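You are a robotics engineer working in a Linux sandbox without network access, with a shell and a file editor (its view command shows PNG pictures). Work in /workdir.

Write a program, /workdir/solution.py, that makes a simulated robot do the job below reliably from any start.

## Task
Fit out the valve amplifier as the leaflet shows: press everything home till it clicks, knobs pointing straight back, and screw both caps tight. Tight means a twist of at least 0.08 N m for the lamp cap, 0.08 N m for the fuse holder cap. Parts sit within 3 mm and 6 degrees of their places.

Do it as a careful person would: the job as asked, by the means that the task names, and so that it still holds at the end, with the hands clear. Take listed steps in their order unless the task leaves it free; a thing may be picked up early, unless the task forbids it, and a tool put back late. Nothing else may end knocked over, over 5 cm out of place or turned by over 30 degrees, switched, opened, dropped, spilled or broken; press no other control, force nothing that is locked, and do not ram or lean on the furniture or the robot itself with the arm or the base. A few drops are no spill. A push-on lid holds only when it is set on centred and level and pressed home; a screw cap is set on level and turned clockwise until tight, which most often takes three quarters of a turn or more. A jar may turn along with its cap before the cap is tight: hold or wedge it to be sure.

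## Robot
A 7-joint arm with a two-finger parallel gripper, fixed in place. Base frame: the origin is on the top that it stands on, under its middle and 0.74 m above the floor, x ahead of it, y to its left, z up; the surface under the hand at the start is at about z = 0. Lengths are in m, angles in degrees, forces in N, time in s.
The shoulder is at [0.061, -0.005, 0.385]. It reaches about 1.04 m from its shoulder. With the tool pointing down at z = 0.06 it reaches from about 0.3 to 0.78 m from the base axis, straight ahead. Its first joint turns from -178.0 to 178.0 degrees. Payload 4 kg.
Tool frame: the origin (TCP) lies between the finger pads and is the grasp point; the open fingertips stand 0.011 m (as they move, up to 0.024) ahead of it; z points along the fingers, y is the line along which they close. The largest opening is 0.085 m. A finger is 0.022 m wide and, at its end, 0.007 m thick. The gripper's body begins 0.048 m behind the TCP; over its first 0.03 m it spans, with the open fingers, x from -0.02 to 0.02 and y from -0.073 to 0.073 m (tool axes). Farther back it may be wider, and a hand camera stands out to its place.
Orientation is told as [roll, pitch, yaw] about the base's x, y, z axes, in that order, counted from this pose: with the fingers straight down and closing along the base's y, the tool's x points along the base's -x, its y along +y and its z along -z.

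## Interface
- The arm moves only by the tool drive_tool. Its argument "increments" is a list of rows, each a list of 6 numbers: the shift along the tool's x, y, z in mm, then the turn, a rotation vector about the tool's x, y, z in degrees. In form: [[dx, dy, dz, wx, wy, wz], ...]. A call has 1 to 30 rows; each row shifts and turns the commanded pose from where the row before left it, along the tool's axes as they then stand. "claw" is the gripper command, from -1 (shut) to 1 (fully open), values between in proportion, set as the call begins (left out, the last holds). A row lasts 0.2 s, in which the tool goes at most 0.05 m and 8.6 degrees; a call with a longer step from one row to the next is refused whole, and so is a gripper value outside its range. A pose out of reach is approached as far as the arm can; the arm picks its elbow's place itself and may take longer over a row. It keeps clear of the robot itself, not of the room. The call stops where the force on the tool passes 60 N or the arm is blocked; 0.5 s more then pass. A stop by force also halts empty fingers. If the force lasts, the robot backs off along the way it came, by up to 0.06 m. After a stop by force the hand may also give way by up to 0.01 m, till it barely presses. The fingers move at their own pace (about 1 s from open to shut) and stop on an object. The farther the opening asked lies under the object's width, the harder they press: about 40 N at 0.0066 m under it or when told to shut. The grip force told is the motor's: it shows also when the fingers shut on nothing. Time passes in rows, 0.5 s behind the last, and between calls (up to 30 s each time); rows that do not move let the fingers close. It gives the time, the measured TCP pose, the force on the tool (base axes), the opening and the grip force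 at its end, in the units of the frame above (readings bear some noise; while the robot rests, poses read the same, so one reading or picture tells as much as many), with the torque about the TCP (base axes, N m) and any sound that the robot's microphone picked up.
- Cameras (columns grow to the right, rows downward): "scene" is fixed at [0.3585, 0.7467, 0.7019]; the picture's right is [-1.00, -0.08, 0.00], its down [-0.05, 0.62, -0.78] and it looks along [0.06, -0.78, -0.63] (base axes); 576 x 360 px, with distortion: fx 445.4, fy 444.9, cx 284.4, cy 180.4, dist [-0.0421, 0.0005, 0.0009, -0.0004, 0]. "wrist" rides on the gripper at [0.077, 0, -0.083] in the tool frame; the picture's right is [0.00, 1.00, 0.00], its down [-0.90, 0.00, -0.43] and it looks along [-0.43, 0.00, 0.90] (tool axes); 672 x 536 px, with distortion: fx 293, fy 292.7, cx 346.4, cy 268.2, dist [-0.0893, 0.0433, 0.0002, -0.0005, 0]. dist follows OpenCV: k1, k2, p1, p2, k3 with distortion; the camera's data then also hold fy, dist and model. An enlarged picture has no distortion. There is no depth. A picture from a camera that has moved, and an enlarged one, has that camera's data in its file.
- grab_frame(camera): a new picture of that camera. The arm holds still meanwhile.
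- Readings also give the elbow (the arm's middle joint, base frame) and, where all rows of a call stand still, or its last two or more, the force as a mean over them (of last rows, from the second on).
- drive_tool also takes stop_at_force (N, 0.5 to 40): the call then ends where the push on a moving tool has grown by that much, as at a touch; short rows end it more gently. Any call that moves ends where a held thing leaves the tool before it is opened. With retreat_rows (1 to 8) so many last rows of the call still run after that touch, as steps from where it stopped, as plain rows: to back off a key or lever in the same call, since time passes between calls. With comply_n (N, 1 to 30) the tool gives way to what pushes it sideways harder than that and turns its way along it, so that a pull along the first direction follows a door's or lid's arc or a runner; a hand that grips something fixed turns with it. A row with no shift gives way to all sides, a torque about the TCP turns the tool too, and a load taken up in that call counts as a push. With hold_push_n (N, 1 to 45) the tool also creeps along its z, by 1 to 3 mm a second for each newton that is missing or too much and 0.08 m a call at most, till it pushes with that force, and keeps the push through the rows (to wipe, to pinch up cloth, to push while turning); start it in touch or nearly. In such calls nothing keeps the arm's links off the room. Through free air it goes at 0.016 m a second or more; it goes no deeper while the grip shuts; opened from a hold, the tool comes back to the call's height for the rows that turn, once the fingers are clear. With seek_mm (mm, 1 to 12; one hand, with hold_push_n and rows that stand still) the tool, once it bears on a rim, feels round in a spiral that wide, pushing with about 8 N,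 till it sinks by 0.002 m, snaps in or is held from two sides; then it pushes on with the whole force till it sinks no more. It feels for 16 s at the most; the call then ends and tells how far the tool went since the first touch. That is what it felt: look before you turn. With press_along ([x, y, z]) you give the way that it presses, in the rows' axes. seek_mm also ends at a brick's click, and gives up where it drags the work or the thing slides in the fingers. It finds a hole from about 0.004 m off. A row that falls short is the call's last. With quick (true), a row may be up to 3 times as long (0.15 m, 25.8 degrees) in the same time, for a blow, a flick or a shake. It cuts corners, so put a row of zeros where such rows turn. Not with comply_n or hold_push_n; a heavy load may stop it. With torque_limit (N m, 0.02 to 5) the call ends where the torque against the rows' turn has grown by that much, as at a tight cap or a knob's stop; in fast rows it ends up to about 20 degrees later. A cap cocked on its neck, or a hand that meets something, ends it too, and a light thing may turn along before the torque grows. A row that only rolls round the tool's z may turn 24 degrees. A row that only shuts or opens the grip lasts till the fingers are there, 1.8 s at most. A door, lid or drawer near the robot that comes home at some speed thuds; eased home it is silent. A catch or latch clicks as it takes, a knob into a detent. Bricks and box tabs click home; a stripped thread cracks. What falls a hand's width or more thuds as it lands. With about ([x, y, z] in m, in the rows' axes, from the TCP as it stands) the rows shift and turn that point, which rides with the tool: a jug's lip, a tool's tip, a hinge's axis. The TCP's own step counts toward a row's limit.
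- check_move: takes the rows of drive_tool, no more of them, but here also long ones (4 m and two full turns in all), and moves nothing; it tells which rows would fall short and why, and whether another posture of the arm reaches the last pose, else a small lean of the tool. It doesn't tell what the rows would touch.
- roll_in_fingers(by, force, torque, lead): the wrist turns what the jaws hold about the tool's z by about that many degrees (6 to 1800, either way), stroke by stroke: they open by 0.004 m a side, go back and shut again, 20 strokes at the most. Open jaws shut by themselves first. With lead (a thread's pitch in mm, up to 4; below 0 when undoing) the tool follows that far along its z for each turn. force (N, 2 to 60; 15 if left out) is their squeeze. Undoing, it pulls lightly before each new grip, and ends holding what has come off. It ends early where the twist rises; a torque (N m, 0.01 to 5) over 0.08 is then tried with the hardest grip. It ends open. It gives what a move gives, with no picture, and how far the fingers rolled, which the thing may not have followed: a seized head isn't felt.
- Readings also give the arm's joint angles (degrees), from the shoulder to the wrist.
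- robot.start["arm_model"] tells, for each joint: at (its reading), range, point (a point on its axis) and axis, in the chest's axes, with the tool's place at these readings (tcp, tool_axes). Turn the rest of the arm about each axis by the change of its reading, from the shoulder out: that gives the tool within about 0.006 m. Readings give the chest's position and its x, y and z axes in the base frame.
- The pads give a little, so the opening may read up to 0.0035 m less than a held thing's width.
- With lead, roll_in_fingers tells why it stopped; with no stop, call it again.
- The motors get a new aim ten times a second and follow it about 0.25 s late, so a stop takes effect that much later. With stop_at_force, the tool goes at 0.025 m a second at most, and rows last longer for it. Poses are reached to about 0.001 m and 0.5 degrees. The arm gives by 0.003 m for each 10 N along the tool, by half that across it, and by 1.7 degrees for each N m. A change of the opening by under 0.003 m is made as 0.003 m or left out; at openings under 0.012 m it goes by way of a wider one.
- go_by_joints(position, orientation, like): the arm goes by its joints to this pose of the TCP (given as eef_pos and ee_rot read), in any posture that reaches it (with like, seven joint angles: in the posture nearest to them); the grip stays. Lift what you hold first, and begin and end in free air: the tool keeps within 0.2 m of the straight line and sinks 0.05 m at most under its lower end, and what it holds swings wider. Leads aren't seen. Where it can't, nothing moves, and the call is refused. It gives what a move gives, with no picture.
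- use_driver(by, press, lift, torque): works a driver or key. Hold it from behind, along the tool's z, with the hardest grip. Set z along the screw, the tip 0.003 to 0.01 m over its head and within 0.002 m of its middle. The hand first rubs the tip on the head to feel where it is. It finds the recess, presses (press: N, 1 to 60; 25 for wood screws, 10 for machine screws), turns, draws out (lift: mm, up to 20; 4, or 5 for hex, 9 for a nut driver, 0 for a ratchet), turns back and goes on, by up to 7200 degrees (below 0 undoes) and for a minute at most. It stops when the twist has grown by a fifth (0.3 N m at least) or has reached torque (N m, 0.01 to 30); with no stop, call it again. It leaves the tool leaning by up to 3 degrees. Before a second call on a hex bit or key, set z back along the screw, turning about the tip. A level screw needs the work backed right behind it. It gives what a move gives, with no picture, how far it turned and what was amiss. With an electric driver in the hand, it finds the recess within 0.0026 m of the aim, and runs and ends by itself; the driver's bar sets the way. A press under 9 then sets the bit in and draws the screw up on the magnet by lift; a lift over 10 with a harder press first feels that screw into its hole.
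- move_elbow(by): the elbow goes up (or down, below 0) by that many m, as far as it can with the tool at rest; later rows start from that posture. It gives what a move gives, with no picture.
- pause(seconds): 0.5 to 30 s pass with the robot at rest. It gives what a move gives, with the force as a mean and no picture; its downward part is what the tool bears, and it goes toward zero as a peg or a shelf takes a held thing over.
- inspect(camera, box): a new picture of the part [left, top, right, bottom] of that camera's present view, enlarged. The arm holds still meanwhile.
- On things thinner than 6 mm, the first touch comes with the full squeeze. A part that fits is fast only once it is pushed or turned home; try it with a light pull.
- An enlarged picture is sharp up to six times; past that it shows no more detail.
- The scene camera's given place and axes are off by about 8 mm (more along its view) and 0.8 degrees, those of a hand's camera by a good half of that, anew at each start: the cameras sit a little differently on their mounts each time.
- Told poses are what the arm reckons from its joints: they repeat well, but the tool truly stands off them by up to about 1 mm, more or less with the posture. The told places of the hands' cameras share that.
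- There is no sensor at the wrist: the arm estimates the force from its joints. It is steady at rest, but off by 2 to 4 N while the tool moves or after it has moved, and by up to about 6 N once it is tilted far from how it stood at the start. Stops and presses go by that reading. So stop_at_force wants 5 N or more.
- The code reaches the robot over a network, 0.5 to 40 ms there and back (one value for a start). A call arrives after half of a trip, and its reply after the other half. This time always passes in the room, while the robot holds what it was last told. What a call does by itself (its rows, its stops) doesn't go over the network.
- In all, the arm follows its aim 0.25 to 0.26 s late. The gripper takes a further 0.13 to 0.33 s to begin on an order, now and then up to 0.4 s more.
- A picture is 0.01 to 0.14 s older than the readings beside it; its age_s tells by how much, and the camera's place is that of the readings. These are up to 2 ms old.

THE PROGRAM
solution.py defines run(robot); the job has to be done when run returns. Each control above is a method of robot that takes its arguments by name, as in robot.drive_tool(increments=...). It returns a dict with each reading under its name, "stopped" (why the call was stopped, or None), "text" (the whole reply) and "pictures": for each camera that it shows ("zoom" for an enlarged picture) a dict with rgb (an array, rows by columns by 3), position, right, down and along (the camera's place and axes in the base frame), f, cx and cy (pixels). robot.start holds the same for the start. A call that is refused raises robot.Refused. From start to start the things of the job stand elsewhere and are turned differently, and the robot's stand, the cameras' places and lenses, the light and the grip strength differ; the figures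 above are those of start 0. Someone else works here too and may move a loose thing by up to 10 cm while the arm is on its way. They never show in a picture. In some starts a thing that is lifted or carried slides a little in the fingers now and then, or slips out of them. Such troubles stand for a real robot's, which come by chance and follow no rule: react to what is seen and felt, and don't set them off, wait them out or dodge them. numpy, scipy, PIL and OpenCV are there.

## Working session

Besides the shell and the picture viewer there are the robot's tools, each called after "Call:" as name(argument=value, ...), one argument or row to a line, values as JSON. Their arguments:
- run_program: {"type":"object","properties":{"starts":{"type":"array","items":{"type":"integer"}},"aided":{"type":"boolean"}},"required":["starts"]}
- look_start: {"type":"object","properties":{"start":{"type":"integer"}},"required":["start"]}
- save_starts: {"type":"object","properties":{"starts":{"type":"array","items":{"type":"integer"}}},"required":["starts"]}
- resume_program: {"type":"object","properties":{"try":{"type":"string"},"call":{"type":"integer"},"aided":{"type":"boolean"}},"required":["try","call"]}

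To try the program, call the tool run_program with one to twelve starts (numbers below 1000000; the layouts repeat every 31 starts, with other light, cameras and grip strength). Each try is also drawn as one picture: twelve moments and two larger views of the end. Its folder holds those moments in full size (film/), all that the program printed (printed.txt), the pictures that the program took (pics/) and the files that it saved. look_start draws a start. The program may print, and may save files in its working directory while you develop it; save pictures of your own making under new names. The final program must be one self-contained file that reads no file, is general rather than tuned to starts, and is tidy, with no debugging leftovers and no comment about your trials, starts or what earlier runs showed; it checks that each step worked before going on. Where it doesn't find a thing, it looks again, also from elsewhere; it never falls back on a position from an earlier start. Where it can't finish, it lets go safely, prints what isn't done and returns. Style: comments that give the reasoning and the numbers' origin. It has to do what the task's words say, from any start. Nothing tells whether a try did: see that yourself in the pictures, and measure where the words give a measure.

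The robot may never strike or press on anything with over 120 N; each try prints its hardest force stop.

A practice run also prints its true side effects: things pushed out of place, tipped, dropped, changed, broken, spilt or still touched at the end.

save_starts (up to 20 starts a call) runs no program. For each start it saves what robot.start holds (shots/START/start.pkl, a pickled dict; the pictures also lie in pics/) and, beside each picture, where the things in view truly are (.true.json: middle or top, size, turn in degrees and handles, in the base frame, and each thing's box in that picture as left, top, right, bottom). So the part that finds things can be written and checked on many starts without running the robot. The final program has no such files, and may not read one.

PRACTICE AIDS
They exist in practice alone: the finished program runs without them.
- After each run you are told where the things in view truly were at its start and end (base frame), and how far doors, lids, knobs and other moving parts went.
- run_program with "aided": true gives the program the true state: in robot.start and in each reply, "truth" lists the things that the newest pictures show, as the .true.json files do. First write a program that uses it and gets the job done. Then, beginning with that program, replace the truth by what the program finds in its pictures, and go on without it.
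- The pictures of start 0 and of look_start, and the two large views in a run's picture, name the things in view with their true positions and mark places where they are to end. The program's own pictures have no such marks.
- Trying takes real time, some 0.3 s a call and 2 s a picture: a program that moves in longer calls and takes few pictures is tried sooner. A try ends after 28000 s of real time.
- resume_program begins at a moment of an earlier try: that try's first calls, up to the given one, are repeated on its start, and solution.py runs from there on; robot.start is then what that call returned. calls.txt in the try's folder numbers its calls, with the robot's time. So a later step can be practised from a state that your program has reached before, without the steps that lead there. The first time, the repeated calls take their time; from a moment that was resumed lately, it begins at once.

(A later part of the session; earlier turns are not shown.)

```bash
cd /workdir; ls; ls src dev runs | head -150; cat build.sh; wc -l src/*.py
```

```text
build.sh
dev
pics
runs
shots
solution.py
src
start0
view
dev:
ba.pkl
ba.py
ba2.py
base0.py
bench0.pkl
bench10.pkl
bench13.pkl
bench16.pkl
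bench17.pkl
bench19.pkl
bench22.pkl
bench25.pkl
bench26.pkl
bench28.pkl
bench5.pkl
bench9.pkl
bn.py
c1.py
c2.py
d1.py
d2.py
data.py
dev.py
e1.py
e10.py
e2.py
e3.py
e4.py
e5.py
e6.py
e7.py
e8.py
e9.py
ed.py
exp.py
f1.py
f2.py
f3.py
h1.py
h2.py
h3.py
n1.py
n2.py
n3.py
p1.py
p2.py
plate.py
prof.py
rect.py
rn.py
sheet.py
sol.py
sol_old.py
sv.py
t.py
tools.py
views29.py
x1.py

runs:
003_start28
004_start28
005_start29
006_start17
006_start26
006_start5
007_start29
008_start17
008_start29
009_start29
010_start29
011_start29
012_start29
013_start29
014_start29
015_start0
015_start10
015_start13
015_start16
015_start17
015_start19
015_start22
015_start25
015_start26
015_start28
015_start5
015_start9
016_start22
016_start26
016_start5
016_start9
017_start29
018_start0
018_start29
018_start5
018_start9
019_start28
020_start0
020_start26
020_start28
020_start5
021_start10
021_start13
021_start17
021_start22
021_start25
021_start9
022_start0
022_start1
022_start17
022_start2
022_start22
022_start28
022_start5
022_start9
023_start11
023_start2
023_start28
023_start3
023_start4
023_start6
023_start7
023_start8

src:
10_geometry.py
20_robot.py
25_pictures.py
30_things.py
35_parts.py
40_vision.py
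50_arm.py
55_bench.py
57_finding.py
60_motion.py
65_grips.py
70_survey.py
80_handling.py
90_job.py
#!/bin/bash
cd /workdir; cat src/*.py > dev/sol.py; [ "$1" = "-n" ] || cat src/*.py "$@" > solution.py
   167 src/10_geometry.py
   129 src/20_robot.py
   132 src/25_pictures.py
   182 src/30_things.py
   165 src/35_parts.py
   253 src/40_vision.py
   117 src/50_arm.py
    90 src/55_bench.py
   278 src/57_finding.py
   137 src/60_motion.py
   351 src/65_grips.py
   243 src/70_survey.py
   337 src/80_handling.py
   136 src/90_job.py
  2717 total
```

```bash
cd /workdir; cat src/10_geometry.py src/20_robot.py src/25_pictures.py
```

```text
import collections
import contextlib
import functools
import itertools
from dataclasses import dataclass, field

import cv2
import numpy as np
from scipy.spatial.transform import Rotation

MM = 1e-3
X, Y, UP = np.eye(3)
POINTING_DOWN = np.diag([-1.0, 1.0, -1.0])  # the tool's axes at roll = pitch = yaw = 0


class Trouble(Exception):
    """A step did not work out. Around `place`, if given, things may not be as they were."""

    def __init__(self, what, place=None):
        super().__init__(what)
        self.place = place


class Dropped(Trouble):
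    """The part in the hand has slipped out."""


class Hopeless(Exception):
    """The job cannot be finished."""


# --------------------------------------------------------------------------------------
# Geometry. Lengths are in m and angles in degrees, save in tables marked as mm.
# --------------------------------------------------------------------------------------

def dot(a, b):
    return np.einsum("...i,...i->...", a, b)


def norm(v):
    return np.sqrt(dot(v, v))


def unit(v):
    v = np.asarray(v, float)
    return v / np.maximum(norm(v), 1e-12)[..., None]


def apply(rot, v):
    return np.einsum("...ij,...j->...i", rot, v)


def turn(rotvec):
    """Rotation matrices for rotation vectors, in any array shape."""
    rotvec = np.array(rotvec, float)
    flat = Rotation.from_rotvec(rotvec.reshape(-1, 3), degrees=True).as_matrix()
    return flat.reshape(rotvec.shape + (3,))


def about(axis, angle):
    """Rotation matrices about one unit axis, for an array of angles."""
    angle = np.radians(angle)[..., None, None]
    cross = np.cross(np.eye(3), axis)
    return np.eye(3) + np.sin(angle) * cross + (1 - np.cos(angle)) * (cross @ cross)


def rotvec_of(rot):
    return Rotation.from_matrix(rot).as_rotvec(degrees=True)


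def heading(angle):
    a = np.radians(angle)
    return np.stack([np.cos(a), np.sin(a), 0 * a], -1)


def bearing(v):
    v = np.asarray(v)
    return np.degrees(np.arctan2(v[..., 1], v[..., 0]))


def wrap(angle):
    return (angle + 180) % 360 - 180


def angle_between(a, b):
    return np.degrees(np.arccos(np.clip(dot(unit(a), unit(b)), -1, 1)))


def frame_along(axis):
    """Axes whose z is `axis`; x and y stay as near the base's as a plain tilt leaves them."""
    side = np.cross(UP, axis)
    side = np.where(norm(side)[..., None] < 1e-9, X, side)
    return turn(unit(side) * angle_between(UP, axis)[..., None])


def least_turn(a, b):
    """The smallest rotation that takes one direction into another."""
    return turn(unit(np.cross(a, b)) * angle_between(a, b))


def grid(*axes):
    """All combinations of the given values, one flat array for each argument."""
    return [a.ravel() for a in np.meshgrid(*[np.asarray(a, float) for a in axes], indexing="ij")]


class Pose:
    """A place and its axes, or an array of them."""

    def __init__(self, pos=(0, 0, 0), rot=np.eye(3)):
        pos, rot = np.asarray(pos, float), np.asarray(rot, float)
        shape = np.broadcast_shapes(pos.shape[:-1], rot.shape[:-2])
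        self.pos = np.broadcast_to(pos, shape + (3,))
        self.rot = np.broadcast_to(rot, shape + (3, 3))

    def __matmul__(self, other):
        return Pose(self.pos + apply(self.rot, other.pos), self.rot @ other.rot)

    def __getitem__(self, index):
        return Pose(self.pos[index], self.rot[index])

    def __len__(self):
        return len(self.pos)

    def __bool__(self):
        return True

    @property
    def axis(self):
        return self.rot[..., 2]

    @property
    def yaw(self):
        return bearing(self.rot[..., 0])

    def inverse(self):
        back = np.swapaxes(self.rot, -1, -2)
        return Pose(-apply(back, self.pos), back)

    def shifted(self, by):
        return Pose(self.pos + by, self.rot)

    def turned(self, rot, pivot):
        return Pose(pivot + apply(rot, self.pos - pivot), rot @ self.rot)

    def place(self, points):
        """Points given in these axes, in the outer ones (for an array of poses: pose by point)."""
        points = np.asarray(points, float)
        pos = self.pos if points.ndim == 1 else self.pos[..., None, :]
        return points @ np.swapaxes(self.rot, -1, -2) + pos

    def local(self, points):
        return (points - self.pos) @ self.rot

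    def toward(self, other, share):
        """Poses at these shares of the straight way to another pose."""
        share = np.asarray(share, float)[..., None]
        return Pose(self.pos + share * (other.pos - self.pos),
                    self.rot @ turn(share * rotvec_of(self.rot.T @ other.rot)))


HALF_TURN = Pose(rot=about(UP, 180.0))


def level_pose(x, y, z, yaw):
    return Pose(np.stack(np.broadcast_arrays(x, y, z), -1), about(UP, yaw))


# --------------------------------------------------------------------------------------
# The arm's links and the hand's shape
# --------------------------------------------------------------------------------------

# Link lengths and sideways offsets follow from the joint axes in robot.start["arm_model"].
SHOULDER = np.array([0.060, 0.0, 0.385])
UPPER_ARM, FOREARM, WRIST_TO_TCP = 0.4208, 0.3143, 0.3098
SHOULDER_ASIDE, ELBOW_ASIDE = -0.0118, 0.0128
# The joints' ranges, less some room for corrections. The elbow (joint 4, 145 degrees) keeps
# the wrist 0.245 m from the shoulder, so places near the base need a leaning tool.
JOINT_LIMIT = np.array([150, 118, 165, 142, 160, 110, 165])
BEFORE_POST = 106  # joint 1: any farther to the left, the arm gets behind the post on its foot plate


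def tool_pose(q):
    """The tool's pose at these joint angles."""
    q = np.moveaxis(np.asarray(q, float), -1, 0)
    shoulder = about(UP, q[0]) @ about(Y, q[1])
    upper = shoulder @ about(UP, -q[2])
    fore = upper @ about(Y, q[3])
    rot = fore @ about(UP, -q[4]) @ about(Y, q[5]) @ about(UP, 180 - q[6])
    return Pose(SHOULDER + SHOULDER_ASIDE * shoulder[..., 1] + upper @ [0, ELBOW_ASIDE, UPPER_ARM]
                + FOREARM * fore[..., 2] + WRIST_TO_TCP * rot[..., 2], rot)


def all_postures(tool, swivels):
    """Joint angles for tool poses: (pose, choice, joint), with joint 3 at each of `swivels` and
    the wrist bent either way; and how awkward each is (infinite where it is out of range)."""
    wrist = (tool.pos - WRIST_TO_TCP * tool.axis - SHOULDER)[..., None, :]
    s3, c3 = np.sin(np.radians(swivels)), np.cos(np.radians(swivels))
    # The wrist's distance from the shoulder is a * cos(q4) + b * sin(q4) + a constant.
    a, b = 2 * UPPER_ARM * FOREARM, -2 * SHOULDER_ASIDE * FOREARM * s3
    rest = (dot(wrist, wrist) - UPPER_ARM ** 2 - FOREARM ** 2 - SHOULDER_ASIDE ** 2
            - ELBOW_ASIDE ** 2 - 2 * SHOULDER_ASIDE * ELBOW_ASIDE * c3)
    q4 = np.arctan2(b, a) + np.arccos(np.clip(rest / np.hypot(a, b), -1, 1))
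    ahead = FOREARM * np.sin(q4) * c3 + ELBOW_ASIDE * s3
    aside = SHOULDER_ASIDE + ELBOW_ASIDE * c3 - FOREARM * np.sin(q4) * s3
    out = np.sqrt(np.maximum(dot(wrist[..., :2], wrist[..., :2]) - aside ** 2, 0))
    q1 = bearing(wrist) - np.degrees(np.arctan2(aside, out))
    q2 = np.degrees(np.arctan2(out, wrist[..., 2])
                    - np.arctan2(ahead, UPPER_ARM + FOREARM * np.cos(q4)))
    q3, q4 = swivels + 0 * q4, np.degrees(q4)
    fore = about(UP, q1) @ about(Y, q2) @ about(UP, -q3) @ about(Y, q4)
    m = np.swapaxes(fore, -1, -2) @ tool.rot[..., None, :, :]
    q5, q6 = -bearing(m[..., 2]), angle_between(m[..., 2], UP)
    q7 = 180 - np.degrees(np.arctan2(m[..., 2, 1], -m[..., 2, 0]))
    q = wrap(np.concatenate([np.stack([q1, q2, q3, q4, q5, q6, q7], -1),
                             np.stack([q1, q2, q3, q4, q5 + 180, -q6, q7 + 180], -1)], -2))
    # A straight wrist is harmless while joint 6 can still pitch the tool (joint 5 near 0).
    nimble = np.hypot(np.sin(np.radians(q[..., 5])), 0.4 * np.cos(np.radians(q[..., 4])))
    room = JOINT_LIMIT - np.abs(q)
    cost = ((q[..., 2] / 40) ** 2 + (q[..., 4] / 110) ** 2 + 4 * np.maximum(0, 0.4 - nimble)
            # Rows rarely bend the wrist backward by much, nor backward and aside at once.
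            + (np.minimum(q[..., 5] + 30, 0) / 50) ** 2 + (q[..., 5] < 0) * (q[..., 4] / 65) ** 2
            + (np.maximum(0, 1 - room[..., 3:] / [6, 25, 25, 25]) ** 2).sum(-1))
    fine = ((room > 0).all(-1) & (q[..., 0] < BEFORE_POST) & (q[..., 3] > 15) & (nimble > 0.2)
            & (np.tile(out, 2) > 0.05))
    return q, np.where(fine, cost, np.inf)


def posture(tool, near=None):
    """The handiest joint angles for tool poses, and their cost; `near` favours like angles."""
    q, cost = all_postures(tool, np.array([0, 5, -5, 11, -11, 19, -19, 29, -29, 41, -41, 55, -55.]))
    if near is not None:
        cost = cost + norm((q - near) * [1, 1, 1, 1, 1, 1, 0.4]) / 60
    best = cost.argmin(-1)[..., None]
    return (np.take_along_axis(q, best[..., None], -2)[..., 0, :],
            np.take_along_axis(cost, best, -1)[..., 0])


def tip_reach(width):
    """How far the fingertips stand ahead of the TCP: they swing on links 57.5 mm long, which
    gives the 11 mm (open) to 24 mm (nearly shut) that the robot's description names."""
    return np.sqrt(0.0575 ** 2 - (width / 2 - 0.0057) ** 2) - 0.033


def hand_blocks(width):
    """The hand as convex blocks: (corners in the tool's frame, spacing of test points).
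    Sizes in mm, from the robot's description and from pictures of the hand."""
    gap, tip = width / 2 / MM, tip_reach(width) / MM
    swing = np.arcsin(37 / 57.5) - np.arcsin((gap - 5.7) / 57.5)
    knuckle_y, knuckle_z = 30.6 + 31.8 * np.cos(swing - 0.13), -83.5 + 31.8 * np.sin(swing - 0.13)
    finger = [  # two cross-sections each: (half width in x, least y, greatest y, z); spacing
        ((11, gap, gap + 7, tip), (11, gap, gap + 7.5, tip - 11), 3.7),
        ((11, gap, gap + 12, tip - 11), (11, gap, gap + 15, tip - 34), 6),
        ((14, gap, gap + 17, tip - 34), (14, gap + 2, gap + 31, tip - 46), 8),
        ((20, gap + 1, gap + 14, tip - 41), (20, 6, 22, -78), 11),
        ((14, gap + 18, gap + 31, tip - 48), (14, knuckle_y - 7, knuckle_y + 9, knuckle_z - 6), 11)]
    blocks = []
    for (near, far, spacing), side in itertools.product(finger, (1, -1)):
        blocks.append(([(x * half, side * y, z) for half, low, high, z in (near, far)
                        for y in (low, high) for x in (-1, 1)], spacing))
    for (xs, ys, zs), spacing in [
            (((-20, 20), (-42, 42), (-62, -90)), 13),     # palm
            (((-36, 36), (-38, 38), (-80, -140)), 16),    # the gripper's round base
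            (((-54, -36), (-16, 16), (-84, -120)), 12),   # plug opposite the camera
            (((36, 66), (-8, 8), (-88, -118)), 14),       # camera's bracket
            (((62, 99), (-15, 15), (-76, -113)), 12),     # camera
            (((36, 76), (-47, 47), (-140, -182)), 20)]:   # housing on the wrist
        blocks.append(([(x, y, z) for z in zs for y in ys for x in xs], spacing))
    return [(np.array(corners, float) * MM, spacing * MM) for corners, spacing in blocks]


def clustered(balls, size=20):
    """Balls (x, y, z, radius) in compact groups of equal size, by halving again and again."""
    if len(balls) <= size:
        return np.resize(balls, (1, size, 4))
    balls = balls[balls[:, np.ptp(balls[:, :3], axis=0).argmax()].argsort()]
    half = size * -(-len(balls) // (2 * size))
    return np.concatenate([clustered(balls[:half], size), clustered(balls[half:], size)])


@functools.lru_cache(64)
def hand_balls(width):
    """Groups of balls that cover the hand and the wrist, for tests of clearance.
    Coarser blocks get larger balls, so that nothing slips through between them."""
    balls = []
    for corners, spacing in hand_blocks(width):
        cube = corners.reshape(2, 2, 2, 3)
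        counts = [int(np.ceil(norm(np.diff(cube, axis=k)).max() / spacing)) + 1 for k in range(3)]
        shares = np.stack(grid(*[np.linspace(0, 1, n) for n in counts]), -1)
        shares = shares[((shares == 0) | (shares == 1)).any(1)]
        weights = [np.stack([1 - s, s], -1) for s in shares.T]
        points = np.einsum("na,nb,nc,abcd->nd", *weights, cube)
        balls.append(np.c_[points, np.full(len(points), max(0, spacing - 4 * MM) / 4)])
    wrist = [(0, 0, -z, 0.048) for z in np.arange(0.16, 0.28, 0.025)] + [(0, 0, -WRIST_TO_TCP, 0.075)]
    return np.concatenate([clustered(np.vstack(balls)), clustered(np.array(wrist))])


# --------------------------------------------------------------------------------------
# Pictures
# --------------------------------------------------------------------------------------

# The wrist camera as it is told, in the tool's frame (columns: right, down, along).
CAMERA_MOUNT = Pose([0.077, 0, -0.083], about(Y, -25.47) @ about(UP, 90))

# Colours are judged after the chassis's cream plate has been balanced to PLATE_RGB. A hue is
# 100 * log(red / green) and 100 * log(blue / green); shade moves it along the line given here.
PLATE_RGB = np.array([175, 170, 137])
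HUES = {"grey": ((-7, 4), (5, -12)), "brass": ((10, -62), (38, -160)), "rust": ((40, -42), (55, -65)),
        "red": ((75, 0), (170, 0)), "bench": ((13, -32), (40, -88)), "rack": ((18, -19), (33, -48)),
        "felt": ((-19, -22), (-45, -17)), "cloth": ((-21, 24), (-65, 70)),
        "maroon": ((28, 0), (55, -15)), "plate": ((3, -24), (8, -32))}
GREY, BRASS, RUST, RED, WOOD, BLACK = range(6)  # a picture's tints; wood is bench or rack
HUE_RANGE = 170


@functools.cache
def hue_table():
    """For each hue, how like it is to each of HUES (0 to 1)."""
    steps = np.arange(-HUE_RANGE, HUE_RANGE + 1)
    hues = np.stack(np.meshgrid(steps, steps, indexing="ij"), -1)[:, :, None]
    start, end = np.moveaxis(np.array(list(HUES.values()), float), 1, 0)
    share = np.clip(dot(hues - start, end - start) / dot(end - start, end - start), 0, 1)
    likeness = np.exp(-norm(hues - start - share[..., None] * (end - start)) / 3)
    return (likeness / likeness.sum(-1, keepdims=True)).astype(np.float32)


def sample(image, px):
    """Bilinear samples of an image at pixel places of any array shape; 0 outside it."""
    flat = px.reshape(-1, 2).astype(np.float32)
    padded = np.zeros((-(-max(len(flat), 1) // 256) * 256, 2), np.float32)
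    padded[:len(flat)] = flat
    values = cv2.remap(image, padded.reshape(-1, 256, 2), None, cv2.INTER_LINEAR)
    return values.reshape(len(padded), -1)[:len(flat)].reshape(px.shape[:-1] + image.shape[2:])


@dataclass
class Calibration:
    mount_error: Pose = field(default_factory=Pose)  # takes the told camera pose to the true one
    plate_rgb: tuple = tuple(PLATE_RGB)              # the plate's colour in today's light

    def balanced(self, rgb):
        return (rgb * (PLATE_RGB / self.plate_rgb)).astype(np.float32)

    def likeness(self, rgb):
        """How like each of HUES these colours are."""
        logs = 100 * np.log(self.balanced(rgb) + 5)  # the 5 keeps grain from colouring dark places
        red, blue = (np.clip(logs[..., k] - logs[..., 1], -HUE_RANGE, HUE_RANGE).round().astype(int)
                     for k in (0, 2))
        return hue_table()[red + HUE_RANGE, blue + HUE_RANGE]


class Picture:
    """A picture from the wrist camera, taken with the fingers `width` apart. What it shows
    within `margin` of the fingers is not used."""

    def __init__(self, data, calibration, width, margin=3 * MM):
        self.rgb, self.calibration = np.asarray(data["rgb"]), calibration
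        axes = np.stack([data["right"], data["down"], data["along"]], -1)
        self.told = Pose(data["position"], Rotation.from_matrix(axes).as_matrix())
        self.tool = self.told @ CAMERA_MOUNT.inverse()
        self.focal = np.array([data["f"], data.get("fy", data["f"])])
        self.centre = np.array([data["cx"], data["cy"]]) - 0.5  # told from the pixels' corners
        self.dist = np.array(data.get("dist", np.zeros(5)), float)
        self.size = np.array(self.rgb.shape[1::-1])
        hand = self.covered([self.tool.place(corners) for corners, _ in hand_blocks(width)[:12]], margin)
        self.open = np.pad(255 * (1 - hand)[4:-4, 4:-4], 4)
        tone = self.tone()
        dx, dy = (cv2.Sobel(tone, -1, *order, scale=1 / 8) for order in ((1, 0), (0, 1)))
        self.tensor = np.dstack([dot(dx, dx), dot(dx, dy), dot(dy, dy)])
        self.grain = max(float(np.median(np.sqrt(self.tensor[..., 0] + self.tensor[..., 2]))), 0.03)

    @property
    def pose(self):
        return self.told @ self.calibration.mount_error

    def tone(self):
        """The square root of the brightness, which evens out edges in shade and in glare."""
        return cv2.GaussianBlur(np.sqrt(self.rgb.astype(np.float32)), (0, 0), 0.7)

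    def tints(self):
        """For each pixel, how grey, brass, rust, red, wood and black it is (0 to 255)."""
        rgb = cv2.GaussianBlur(self.rgb.astype(np.float32), (0, 0), 0.8)
        like = self.calibration.likeness(rgb)
        black = like[..., GREY] * np.clip((85 - self.calibration.balanced(rgb)[..., 1]) / 30, 0, 1)
        wood = like[..., WOOD] + like[..., WOOD + 1]
        return (255 * np.dstack([like[..., :WOOD], wood, black])).astype(np.uint8)

    def cloth(self):
        """The pixels that show the cloth, but for a border of two."""
        like = self.calibration.likeness(cv2.GaussianBlur(self.rgb.astype(np.float32), (0, 0), 1.5))
        return cv2.erode((like[..., list(HUES).index("cloth")] > 0.7).astype(np.uint8), np.ones((5, 5)))

    def veiled(self, points):
        """Which of these points of a part have the cloth in front of them."""
        return sample(self.cloth, self.project(points)) > 0

    def project(self, points, pose=None):
        local = (pose or self.pose).local(points)
        xy = np.clip(local[..., :2] / np.maximum(local[..., 2:], 1e-3), -3, 3)
        if self.dist.any():
            k1, k2, p1, p2 = self.dist[:4]
            r2 = np.minimum(dot(xy, xy), 3)[..., None]
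            xy = xy * (1 + k1 * r2 + k2 * r2 ** 2 + 2 * (xy @ [p2, p1])[..., None]) + r2 * [p2, p1]
        return xy * self.focal + self.centre

    def pixel_size(self, point):
        return self.pose.local(point)[..., 2] / self.focal[0]

    def covered(self, bodies, margin):
        """Which pixels show one of these convex bodies, each given by its corners."""
        mask = np.zeros(self.rgb.shape[:2], np.uint8)
        for corners in bodies:
            points = (corners[:, None] + margin * np.vstack([np.eye(3), -np.eye(3)])).reshape(-1, 3)
            px = self.project(points[self.pose.local(points)[:, 2] > 5 * MM])
            if len(px) > 2:
                cv2.fillConvexPoly(mask, cv2.convexHull(px.round().astype(np.int32)), 1)
        return mask

    def shows(self, px):
        return sample(self.open, px) == 255

    def colours(self, points):
        """The colours of those points that lie in the picture."""
        px = self.project(points)
        return sample(self.rgb, px[self.shows(px)])
```

```bash
cd /workdir; cat src/30_things.py src/35_parts.py
```

```text
# --------------------------------------------------------------------------------------
# Solids, for tests of clearance and of sight
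# --------------------------------------------------------------------------------------

def outside(*gaps):
    """Signed distance from the gaps to a solid's faces along its own axes."""
    return (np.sqrt(sum(np.maximum(gap, 0) ** 2 for gap in gaps))
            + np.minimum(functools.reduce(np.maximum, gaps), 0))


def coordinates(pose, points):
    """The x, y and z of points in a pose's axes, as three arrays."""
    local = pose.rot.T @ points.reshape(-1, 3).T - (pose.pos @ pose.rot)[:, None]
    return local.reshape((3,) + points.shape[:-1])


class Box:
    def __init__(self, frame, low, high):
        """`low` and `high` are opposite corners in the frame's axes, in mm."""
        low, high = np.array(low) * MM, np.array(high) * MM
        self.pose, self.half = frame @ Pose((low + high) / 2), (high - low) / 2
        self.top = self.pose.pos[2] + self.half[2]

    def distance(self, points):
        return outside(*(np.abs(c) - half for c, half in zip(coordinates(self.pose, points), self.half)))

    def corners(self):
        return self.pose.place(np.stack(grid(*[(-1, 1)] * 3), -1) * self.half)


class Rod:
    def __init__(self, frame, x, y, radius, low, high):
        """A cylinder along the frame's z, in mm."""
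        self.pose = frame @ Pose(np.array([x, y, (low + high) / 2]) * MM)
        self.half = np.array([radius, (high - low) / 2]) * MM

    def distance(self, points):
        x, y, z = coordinates(self.pose, points)
        return outside(np.sqrt(x * x + y * y) - self.half[0], np.abs(z) - self.half[1])

    def corners(self):
        around, end = grid(range(0, 360, 30), (-1, 1))
        return self.pose.place(self.half[0] * heading(around) + np.outer(end, UP) * self.half[1])


class Turned:
    def __init__(self, frame, radii, heights):
        """A shape turned about the frame's z, in mm. Its distances are rough but right in sign."""
        self.pose, self.radii, self.heights = frame, radii * MM, heights * MM

    def distance(self, points):
        (x, y, z), half = coordinates(self.pose, points), self.heights[-1] / 2
        return outside(np.hypot(x, y) - np.interp(z, self.heights, self.radii), np.abs(z - half) - half)


def distance_to(solids, points):
    return functools.reduce(np.minimum, (solid.distance(points) for solid in solids),
                            np.full(points.shape[:-1], np.inf))


def clearance(solids, poses, groups, enough=15 * MM, hopeless=-np.inf):
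    """The least gap between the solids and groups of balls that ride with each of the poses.
    Gaps above `enough` or below `hopeless` are not worked out exactly."""
    gaps = np.full(len(poses), enough)
    if not len(poses):
        return gaps
    middles = groups[..., :3].mean(1)
    spans = (norm(groups[..., :3] - middles[:, None]) + groups[..., 3]).max(1)
    middles, centre = poses.place(middles), poses.pos.mean(0)
    low, high = middles.min(0), middles.max(0)  # of each group over all poses
    for solid in sorted(solids, key=lambda solid: solid.distance(centre)):
        near = np.flatnonzero(solid.distance((low + high) / 2) - norm(high - low) / 2 - spans < enough)
        open_poses = np.flatnonzero(gaps > hopeless)
        if len(near) and len(open_poses):
            rough = solid.distance(middles[open_poses[:, None], near])
            gaps[open_poses] = np.minimum(gaps[open_poses], (rough + spans[near]).min(1))
            pose, group = np.nonzero(rough - spans[near] < gaps[open_poses, None])
            pose, group = open_poses[pose], near[group]
            exact = solid.distance(poses[pose].place(groups[group, :, :3])) - groups[group, :, 3]
            np.minimum.at(gaps, pose, exact.min(1))
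    return gaps


def in_sight(solids, points, eye):
    """Whether no solid stands between the points and the eye. Low things hide only what is close."""
    steps = np.array([2.5, 4, 6, 9, 13, 18, 24, 31, 40, 50, 62, 76]) * MM
    way = points[:, None] + unit(eye - points)[:, None] * steps[:, None]
    middle = way.reshape(-1, 3).mean(0)
    span = norm(way - middle).max()
    return distance_to([s for s in solids if s.distance(middle) < span], way).min(1) > -0.3 * MM


# --------------------------------------------------------------------------------------
# The things of the job. All sizes are in mm, measured in pictures from several sides.
# --------------------------------------------------------------------------------------

def ring(x, y, z, radius, spacing):
    """Points and tangents of a level circle, given in mm."""
    out = heading(np.linspace(0, 360, max(12, int(2 * np.pi * radius / spacing)), endpoint=False))
    return (np.array([x, y, z]) + radius * out) * MM, np.cross(UP, out)


def rectangle(x, y, z, length, width, spacing):
    """Points and tangents of a level rectangle about (x, y), given in mm."""
    points, tangents = [], []
    for along, across, run, off in ((X, Y, length, width), (Y, X, width, length)):
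        steps = np.linspace(2 - run / 2, run / 2 - 2, max(2, int(run / spacing)))[:, None]
        for side in (-1, 1):
            points.append(np.array([x, y, z]) + steps * along + side * off / 2 * across)
            tangents.append(np.tile(along, (len(steps), 1)))
    return np.vstack(points) * MM, np.vstack(tangents)


def joined(edges):
    return tuple(np.vstack(column) for column in zip(*edges))


@dataclass(eq=False)
class Fixture:
    """Something that stands on the bench and holds parts. Its frame lies on the bench top."""
    name: str
    hue: str      # of its main face
    top: float    # height of its main face
    size: tuple   # length and width
    edges: tuple  # points and tangents of the edges that pictures show
    boxes: list = field(default_factory=list)  # (low corner, high corner)
    rods: list = field(default_factory=list)   # (x, y, radius, bottom, top)

    def slabs(self, pose):
        x, y = np.array(self.size) / 2
        return [Box(pose, *box) for box in [((-x, -y, 0), (x, y, self.top))] + self.boxes]

    def solids(self, pose):
        return self.slabs(pose) + [Rod(pose, *rod) for rod in self.rods]

    def face(self, pose):
        """Points all over the main face."""
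        x, y = grid(*[np.arange(8 - side / 2, side / 2 - 7, 6) for side in self.size])
        return pose.place(np.c_[x, y, 0 * x + self.top] * MM)


# The chassis: x runs from the GAIN end to the FUSE end, y to the back (the transformers' side).
SHAFTS = [(-155 + 44 * i, -68) for i in range(6)]
PREAMP_SOCKETS = [(-150, -2), (-95, -2), (-40, -2)]
BIG_SOCKETS = [(25, -2), (87, -2), (150, -2)]
LAMP_HOLDER, FUSE_HOLDER = (115, -68), (162, -68)
CHASSIS = Fixture(
    "chassis", "plate", 52, (380, 200),
    joined([rectangle(0, 0, 52, 372, 192, 5)]
           + [ring(*at, *zr, 3) for at in PREAMP_SOCKETS for zr in ((52, 16.4), (70, 11.8))]
           + [ring(*at, *zr, 3) for at in BIG_SOCKETS for zr in ((52, 20), (64.4, 16), (62.8, 10.4))]
           + [ring(*at, 63.6, 3, 2) for at in SHAFTS]
           + [ring(*LAMP_HOLDER, *zr, 3) for zr in ((58, 11), (66, 8), (64.8, 5.2))]
           + [ring(*FUSE_HOLDER, *zr, 3) for zr in ((52, 10.5), (68, 10.5), (76, 7))]
           + [ring(-60, 68, 101.6, 16.4, 3)]
           + [ring(x, y, 52.5, 3, 2) for x in (-180, 180) for y in (-90, 90)]),
    boxes=[((-18, 47, 52), (48, 94, 108)), ((85, 44, 52), (165, 96, 114))],
    rods=([(*at, 12.3, 52, 70) for at in PREAMP_SOCKETS] + [(*at, 16, 52, 64.5) for at in BIG_SOCKETS]
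          + [(*at, 3, 52, 65) for at in SHAFTS] + [(-60, 68, 16.5, 52, 102)]
          + [(*LAMP_HOLDER, 11, 52, 58), (*LAMP_HOLDER, 8, 52, 66),
             (*FUSE_HOLDER, 10.5, 52, 68), (*FUSE_HOLDER, 7, 52, 76)]))

# The felt tray, with a drilled block for the fuse and the bulb at its front.
FUSE_HOLE, BULB_HOLE = (30, -72), (70, -72)
TRAY = Fixture("tray", "felt", 8, (196, 186),
               joined([rectangle(0, 0, 8, 192, 182, 4), rectangle(50, -72, 18, 76, 28, 3)]),
               boxes=[((12, -86, 8), (88, -58, 18))])

# The wooden rack for the valves, with the small holes at its front.
SMALL_HOLES = [(x, -32) for x in (-60, 0, 60)]
LARGE_HOLES = [(x, 30) for x in (-60, 0, 60)]
RACK = Fixture("rack", "rack", 20, (176, 124), rectangle(0, 0, 20, 176, 124, 3))

# The leaflet stands behind the chassis and leans back. Its frame is at the middle of its foot.
LEAFLET_FACE, LEAFLET_HALF, LEAFLET_HEIGHT = Pose(rot=about(X, -28.4)), 210, 301


def leaflet_solid(pose, margin):
    return Box(pose @ LEAFLET_FACE, (-LEAFLET_HALF - margin, -margin, 0),
               (LEAFLET_HALF + margin, 60 + margin, LEAFLET_HEIGHT + margin / 4))


def contour(profile, spacing):
    """Points along a turned shape's profile, with their normals: radius, height, outward, upward."""
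    corners, points = np.array(profile, float), []
    for a, b in zip(corners, corners[1:]):
        count = int(np.ceil(norm(b - a) / spacing))
        points += [(*(a + (b - a) * (k + 0.5) / count), *(unit(b - a)[::-1] * [1, -1])) for k in range(count)]
    return np.array(points)


def creases(profile, spacing):
    """Points and tangents of a profile's blunt corners, and the normals of the faces on either side."""
    corners, rings = np.array(profile, float), [np.zeros((4, 0, 3))]
    for a, b, c in zip(corners, corners[1:], corners[2:]):
        if 0.5 < unit(b - a) @ unit(c - b) < 0.99:
            points, tangents = ring(0, 0, b[1], b[0], spacing)
            rings.append([points, tangents, *(rise * np.cross(tangents, UP) - run * UP
                                              for run, rise in (unit(b - a), unit(c - b)))])
    return np.concatenate(rings, 1)


@dataclass(eq=False)
class Kind:
    """A kind of part. All are turned shapes; a part's frame has its origin at the foot (the end
    that goes in) and z toward the top. A knob's x is its pointer."""
    name: str
    profile: list  # (radius, height) from the foot to the top
    rims: list     # (radius, height) of the circles that show as edges
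    bands: list    # (tint, from height, to height)
    hole: tuple = None  # the rim that alone tells the ends apart, where the other end is plain black
    core: list = ()     # the profile of what is opaque, if the rest is glass

    def __post_init__(self):
        self.radii, self.heights = np.array(self.profile, float).T
        self.length, self.radius = self.heights[-1], self.radii.max()
        self.spacing = self.radius / 5
        self.rim_edges = joined([ring(0, 0, z, r, self.spacing) for r, z in self.rims])
        outlines = [profile for profile in (self.profile, self.core) if profile]
        flanks = np.vstack([contour(profile, self.spacing) for profile in outlines])
        self.flanks = np.unique(flanks[(flanks[:, 2] > 0.3) & (flanks[:, 0] > 0)], axis=0)
        self.creases = np.concatenate([creases(profile, self.spacing) for profile in outlines], 1)
        skin = []  # points and normals all over the surface, and the band that each is in
        for r, z, outward, upward in contour([(0, 0), *self.profile, (0, self.length)], self.spacing):
            points = ring(0, 0, z, r, self.spacing)[0]
            band = next((k for k, (_, low, high) in enumerate(self.bands) if low <= z <= high), -1)
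            skin.append((points, unit(points * [1, 1, 0]) * outward + UP * upward,
                         np.full((len(points), 1), band)))
        self.skin = joined(skin)
        levels = np.unique(np.r_[self.heights, np.arange(0, self.length, 7)])
        self.hull = np.vstack([ring(0, 0, z, self.radius_at(z - 1e-6, z + 1e-6), 7)[0] for z in levels])
        self.balls = clustered(np.c_[self.hull, np.zeros(len(self.hull))])

    def radius_at(self, *heights):
        return np.max([np.interp(z, self.heights, self.radii, 0, 0) for z in heights], 0)

    def solids(self, pose):
        """Cylinders that enclose the part, one from each step of the profile to the next."""
        steps = [0, *self.heights[1:][np.diff(self.heights) == 0], self.length]
        return [Rod(pose, 0, 0, self.radius_at(*np.linspace(low + 0.1, high - 0.1, 9)), low, high)
                for low, high in zip(steps, steps[1:])]

    def shape(self, pose=Pose()):
        return Turned(pose, self.radii, self.heights)

    def opaque(self, pose):
        return Turned(pose, *np.array(self.core or self.profile, float).T)

    def edges(self, eye):
        """Points and tangents of the rims, and of the outline as an eye there sees it."""
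        points, tangents, below, above = self.creases
        on_outline = dot(below, eye - points) * dot(above, eye - points) < 0
        r, z, outward, upward = self.flanks.T
        facing = (r - upward / outward * (eye[2] / MM - z)) / max(norm(eye[:2]) / MM, 1e-3)
        r, z, outward, upward, facing = (a[np.abs(facing) < 0.9, None]
                                         for a in (r, z, outward, upward, facing))
        sides = [heading(bearing(eye) + way * np.degrees(np.arccos(facing[:, 0]))) for way in (1, -1)]
        return joined([self.rim_edges, (points[on_outline], tangents[on_outline])]
                      + [((r * side + z * UP) * MM, outward * UP - upward * side) for side in sides])


def large_valve(name, top, tint):
    """These differ only in length and in the tint of the base. In the glass are a dark anode between
    two mica discs, and a silvered dome."""
    base = [(9.8, 0), (9.8, 11), (16, 11), (16, 32)]
    return Kind(name, base + [(14.2, 32), (14.2, top - 9), (10, top - 3), (2, top)],
                [(16, 11.5), (16, 31.5), (12.6, 38.3), (12.6, top - 17.8)],
                [(tint, 11, 32), (GREY, 36, top)],
                core=base + [(0, 32), (0, 38), (7.2, 38), (7.2, top - 18), (0, top - 18), (0, top - 13.3),
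                             (13.1, top - 13.3), (13.1, top - 9.3), (9.3, top - 3.8), (1, top - 1)])


KNOB = Kind("knob", [(12.2, 0), (12.2, 2.5), (10.3, 2.5), (10.1, 18)],
            [(12.2, 1.2), (10, 18)], [(BLACK, 0, 18)])
FUSE = Kind("fuse", [(3.15, 0), (3.15, 32)],
            [(3.15, 0), (3.15, 6), (3.15, 26), (3.15, 32)], [(GREY, 0, 32)])
BULB = Kind("bulb", [(3.45, 0), (4.55, 1.2), (4.55, 14.7), (5.25, 17), (5.25, 23.1), (3.9, 26.2), (1.1, 27.6)],
            [(3.45, 0), (4.55, 1.2), (4.55, 14.7)], [(BRASS, 1.2, 14.2), (GREY, 15.2, 27.6)])
FUSE_CAP = Kind("fuse cap", [(10.4, 0), (10.4, 20.4)],
                [(10.4, 0), (7.3, 0), (10.2, 20.4)], [(BLACK, 0, 20.4)], hole=(7.3, 0))
LAMP_CAP = Kind("lamp cap", [(11.3, 0), (11.3, 22), (10.2, 22), (10, 24.5), (7.2, 28), (2, 30)],
                [(11.3, 0), (8.3, 0), (10.8, 22)], [(GREY, 0, 21), (RED, 22.5, 30)])
PREAMP = Kind("preamp valve", [(6.4, 0), (6.4, 7), (10.3, 7), (10.3, 47), (7.3, 52.3), (1.5, 55)],
              [(9.1, 14.2), (9.1, 36.5), (9.4, 41)], [(GREY, 12, 55)],
              core=[(0, 12), (8.5, 12), (8.5, 14), (5.2, 14), (5.2, 36), (0, 36), (0, 41), (9.4, 41),
                    (9.4, 46.3), (6.9, 51.6), (1, 54)])
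SHIELD = Kind("shield", [(14.4, 0), (14.4, 62)],
              [(14.4, 0), (14.4, 62), (6, 62)], [(GREY, 0, 62)], hole=(6, 62))
POWER, RECTIFIER = large_valve("power valve", 81, BLACK), large_valve("rectifier", 91, RUST)


@dataclass(eq=False)
class Seat:
    """A place for a part on a fixture. The heights are those of the part's foot."""
    kind: Kind
    fixture: Fixture
    at: tuple
    mouth: float  # where it begins to go in or on
    snug: float   # where it stops going by itself
    home: float   # where it ends up


# The job, in the leaflet's order. The heights were felt out with the parts in the hand.
SEATS = ([Seat(KNOB, CHASSIS, at, 65, 56.3, 55) for at in SHAFTS]
         + [Seat(FUSE, CHASSIS, FUSE_HOLDER, 76, 52, 52), Seat(BULB, CHASSIS, LAMP_HOLDER, 66, 53.3, 52),
            Seat(FUSE_CAP, CHASSIS, FUSE_HOLDER, 84, 71, 68.7),
            Seat(LAMP_CAP, CHASSIS, LAMP_HOLDER, 78, 61.1, 58.8)]
         + [Seat(PREAMP, CHASSIS, at, 70, 59, 53) for at in PREAMP_SOCKETS]
         + [Seat(SHIELD, CHASSIS, at, 108, 62, 52.3) for at in PREAMP_SOCKETS]
         + [Seat(kind, CHASSIS, at, 64.4, 61.9, 53.3)
            for kind, at in zip((POWER, POWER, RECTIFIER), BIG_SOCKETS)])
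CAPS, SLIM = (FUSE_CAP, LAMP_CAP), (FUSE, BULB)

# Where the parts are kept, unless they have toppled.
STORES = ([Seat(KNOB, TRAY, at, 8, 8, 8)
           for at in ((-68, 18), (-6, 18), (56, 18), (-56, -25), (6, -25), (68, -25))]
          + [Seat(FUSE, TRAY, FUSE_HOLE, 18, 8, 8), Seat(BULB, TRAY, BULB_HOLE, 18, 8, 8),
             Seat(FUSE_CAP, TRAY, (-22, -70), 8, 8, 8), Seat(LAMP_CAP, TRAY, (-70, -70), 8, 8, 8)]
          + [Seat(SHIELD, TRAY, (x, 68), 8, 8, 8) for x in (-65, 0, 65)]
          + [Seat(PREAMP, RACK, at, 20, 13, 13) for at in SMALL_HOLES]
          + [Seat(kind, RACK, at, 20, 9, 9) for kind, at in zip((POWER, POWER, RECTIFIER), LARGE_HOLES)])


@dataclass(eq=False)
class Part:
    kind: Kind
    pose: Pose
    seat: Seat = None      # on the chassis, once it has been put there
    clicked: bool = False

    @property
    def middle(self):
        return self.pose.place([0, 0, self.kind.length / 2 * MM])

    @property
    def top(self):
        return self.pose.place([0, 0, self.kind.length * MM])

    @property
    def lying(self):
        return abs(self.pose.axis[2]) < 0.7

    @property
    def upright(self):
        return self.pose.axis[2] >= 0.7
```

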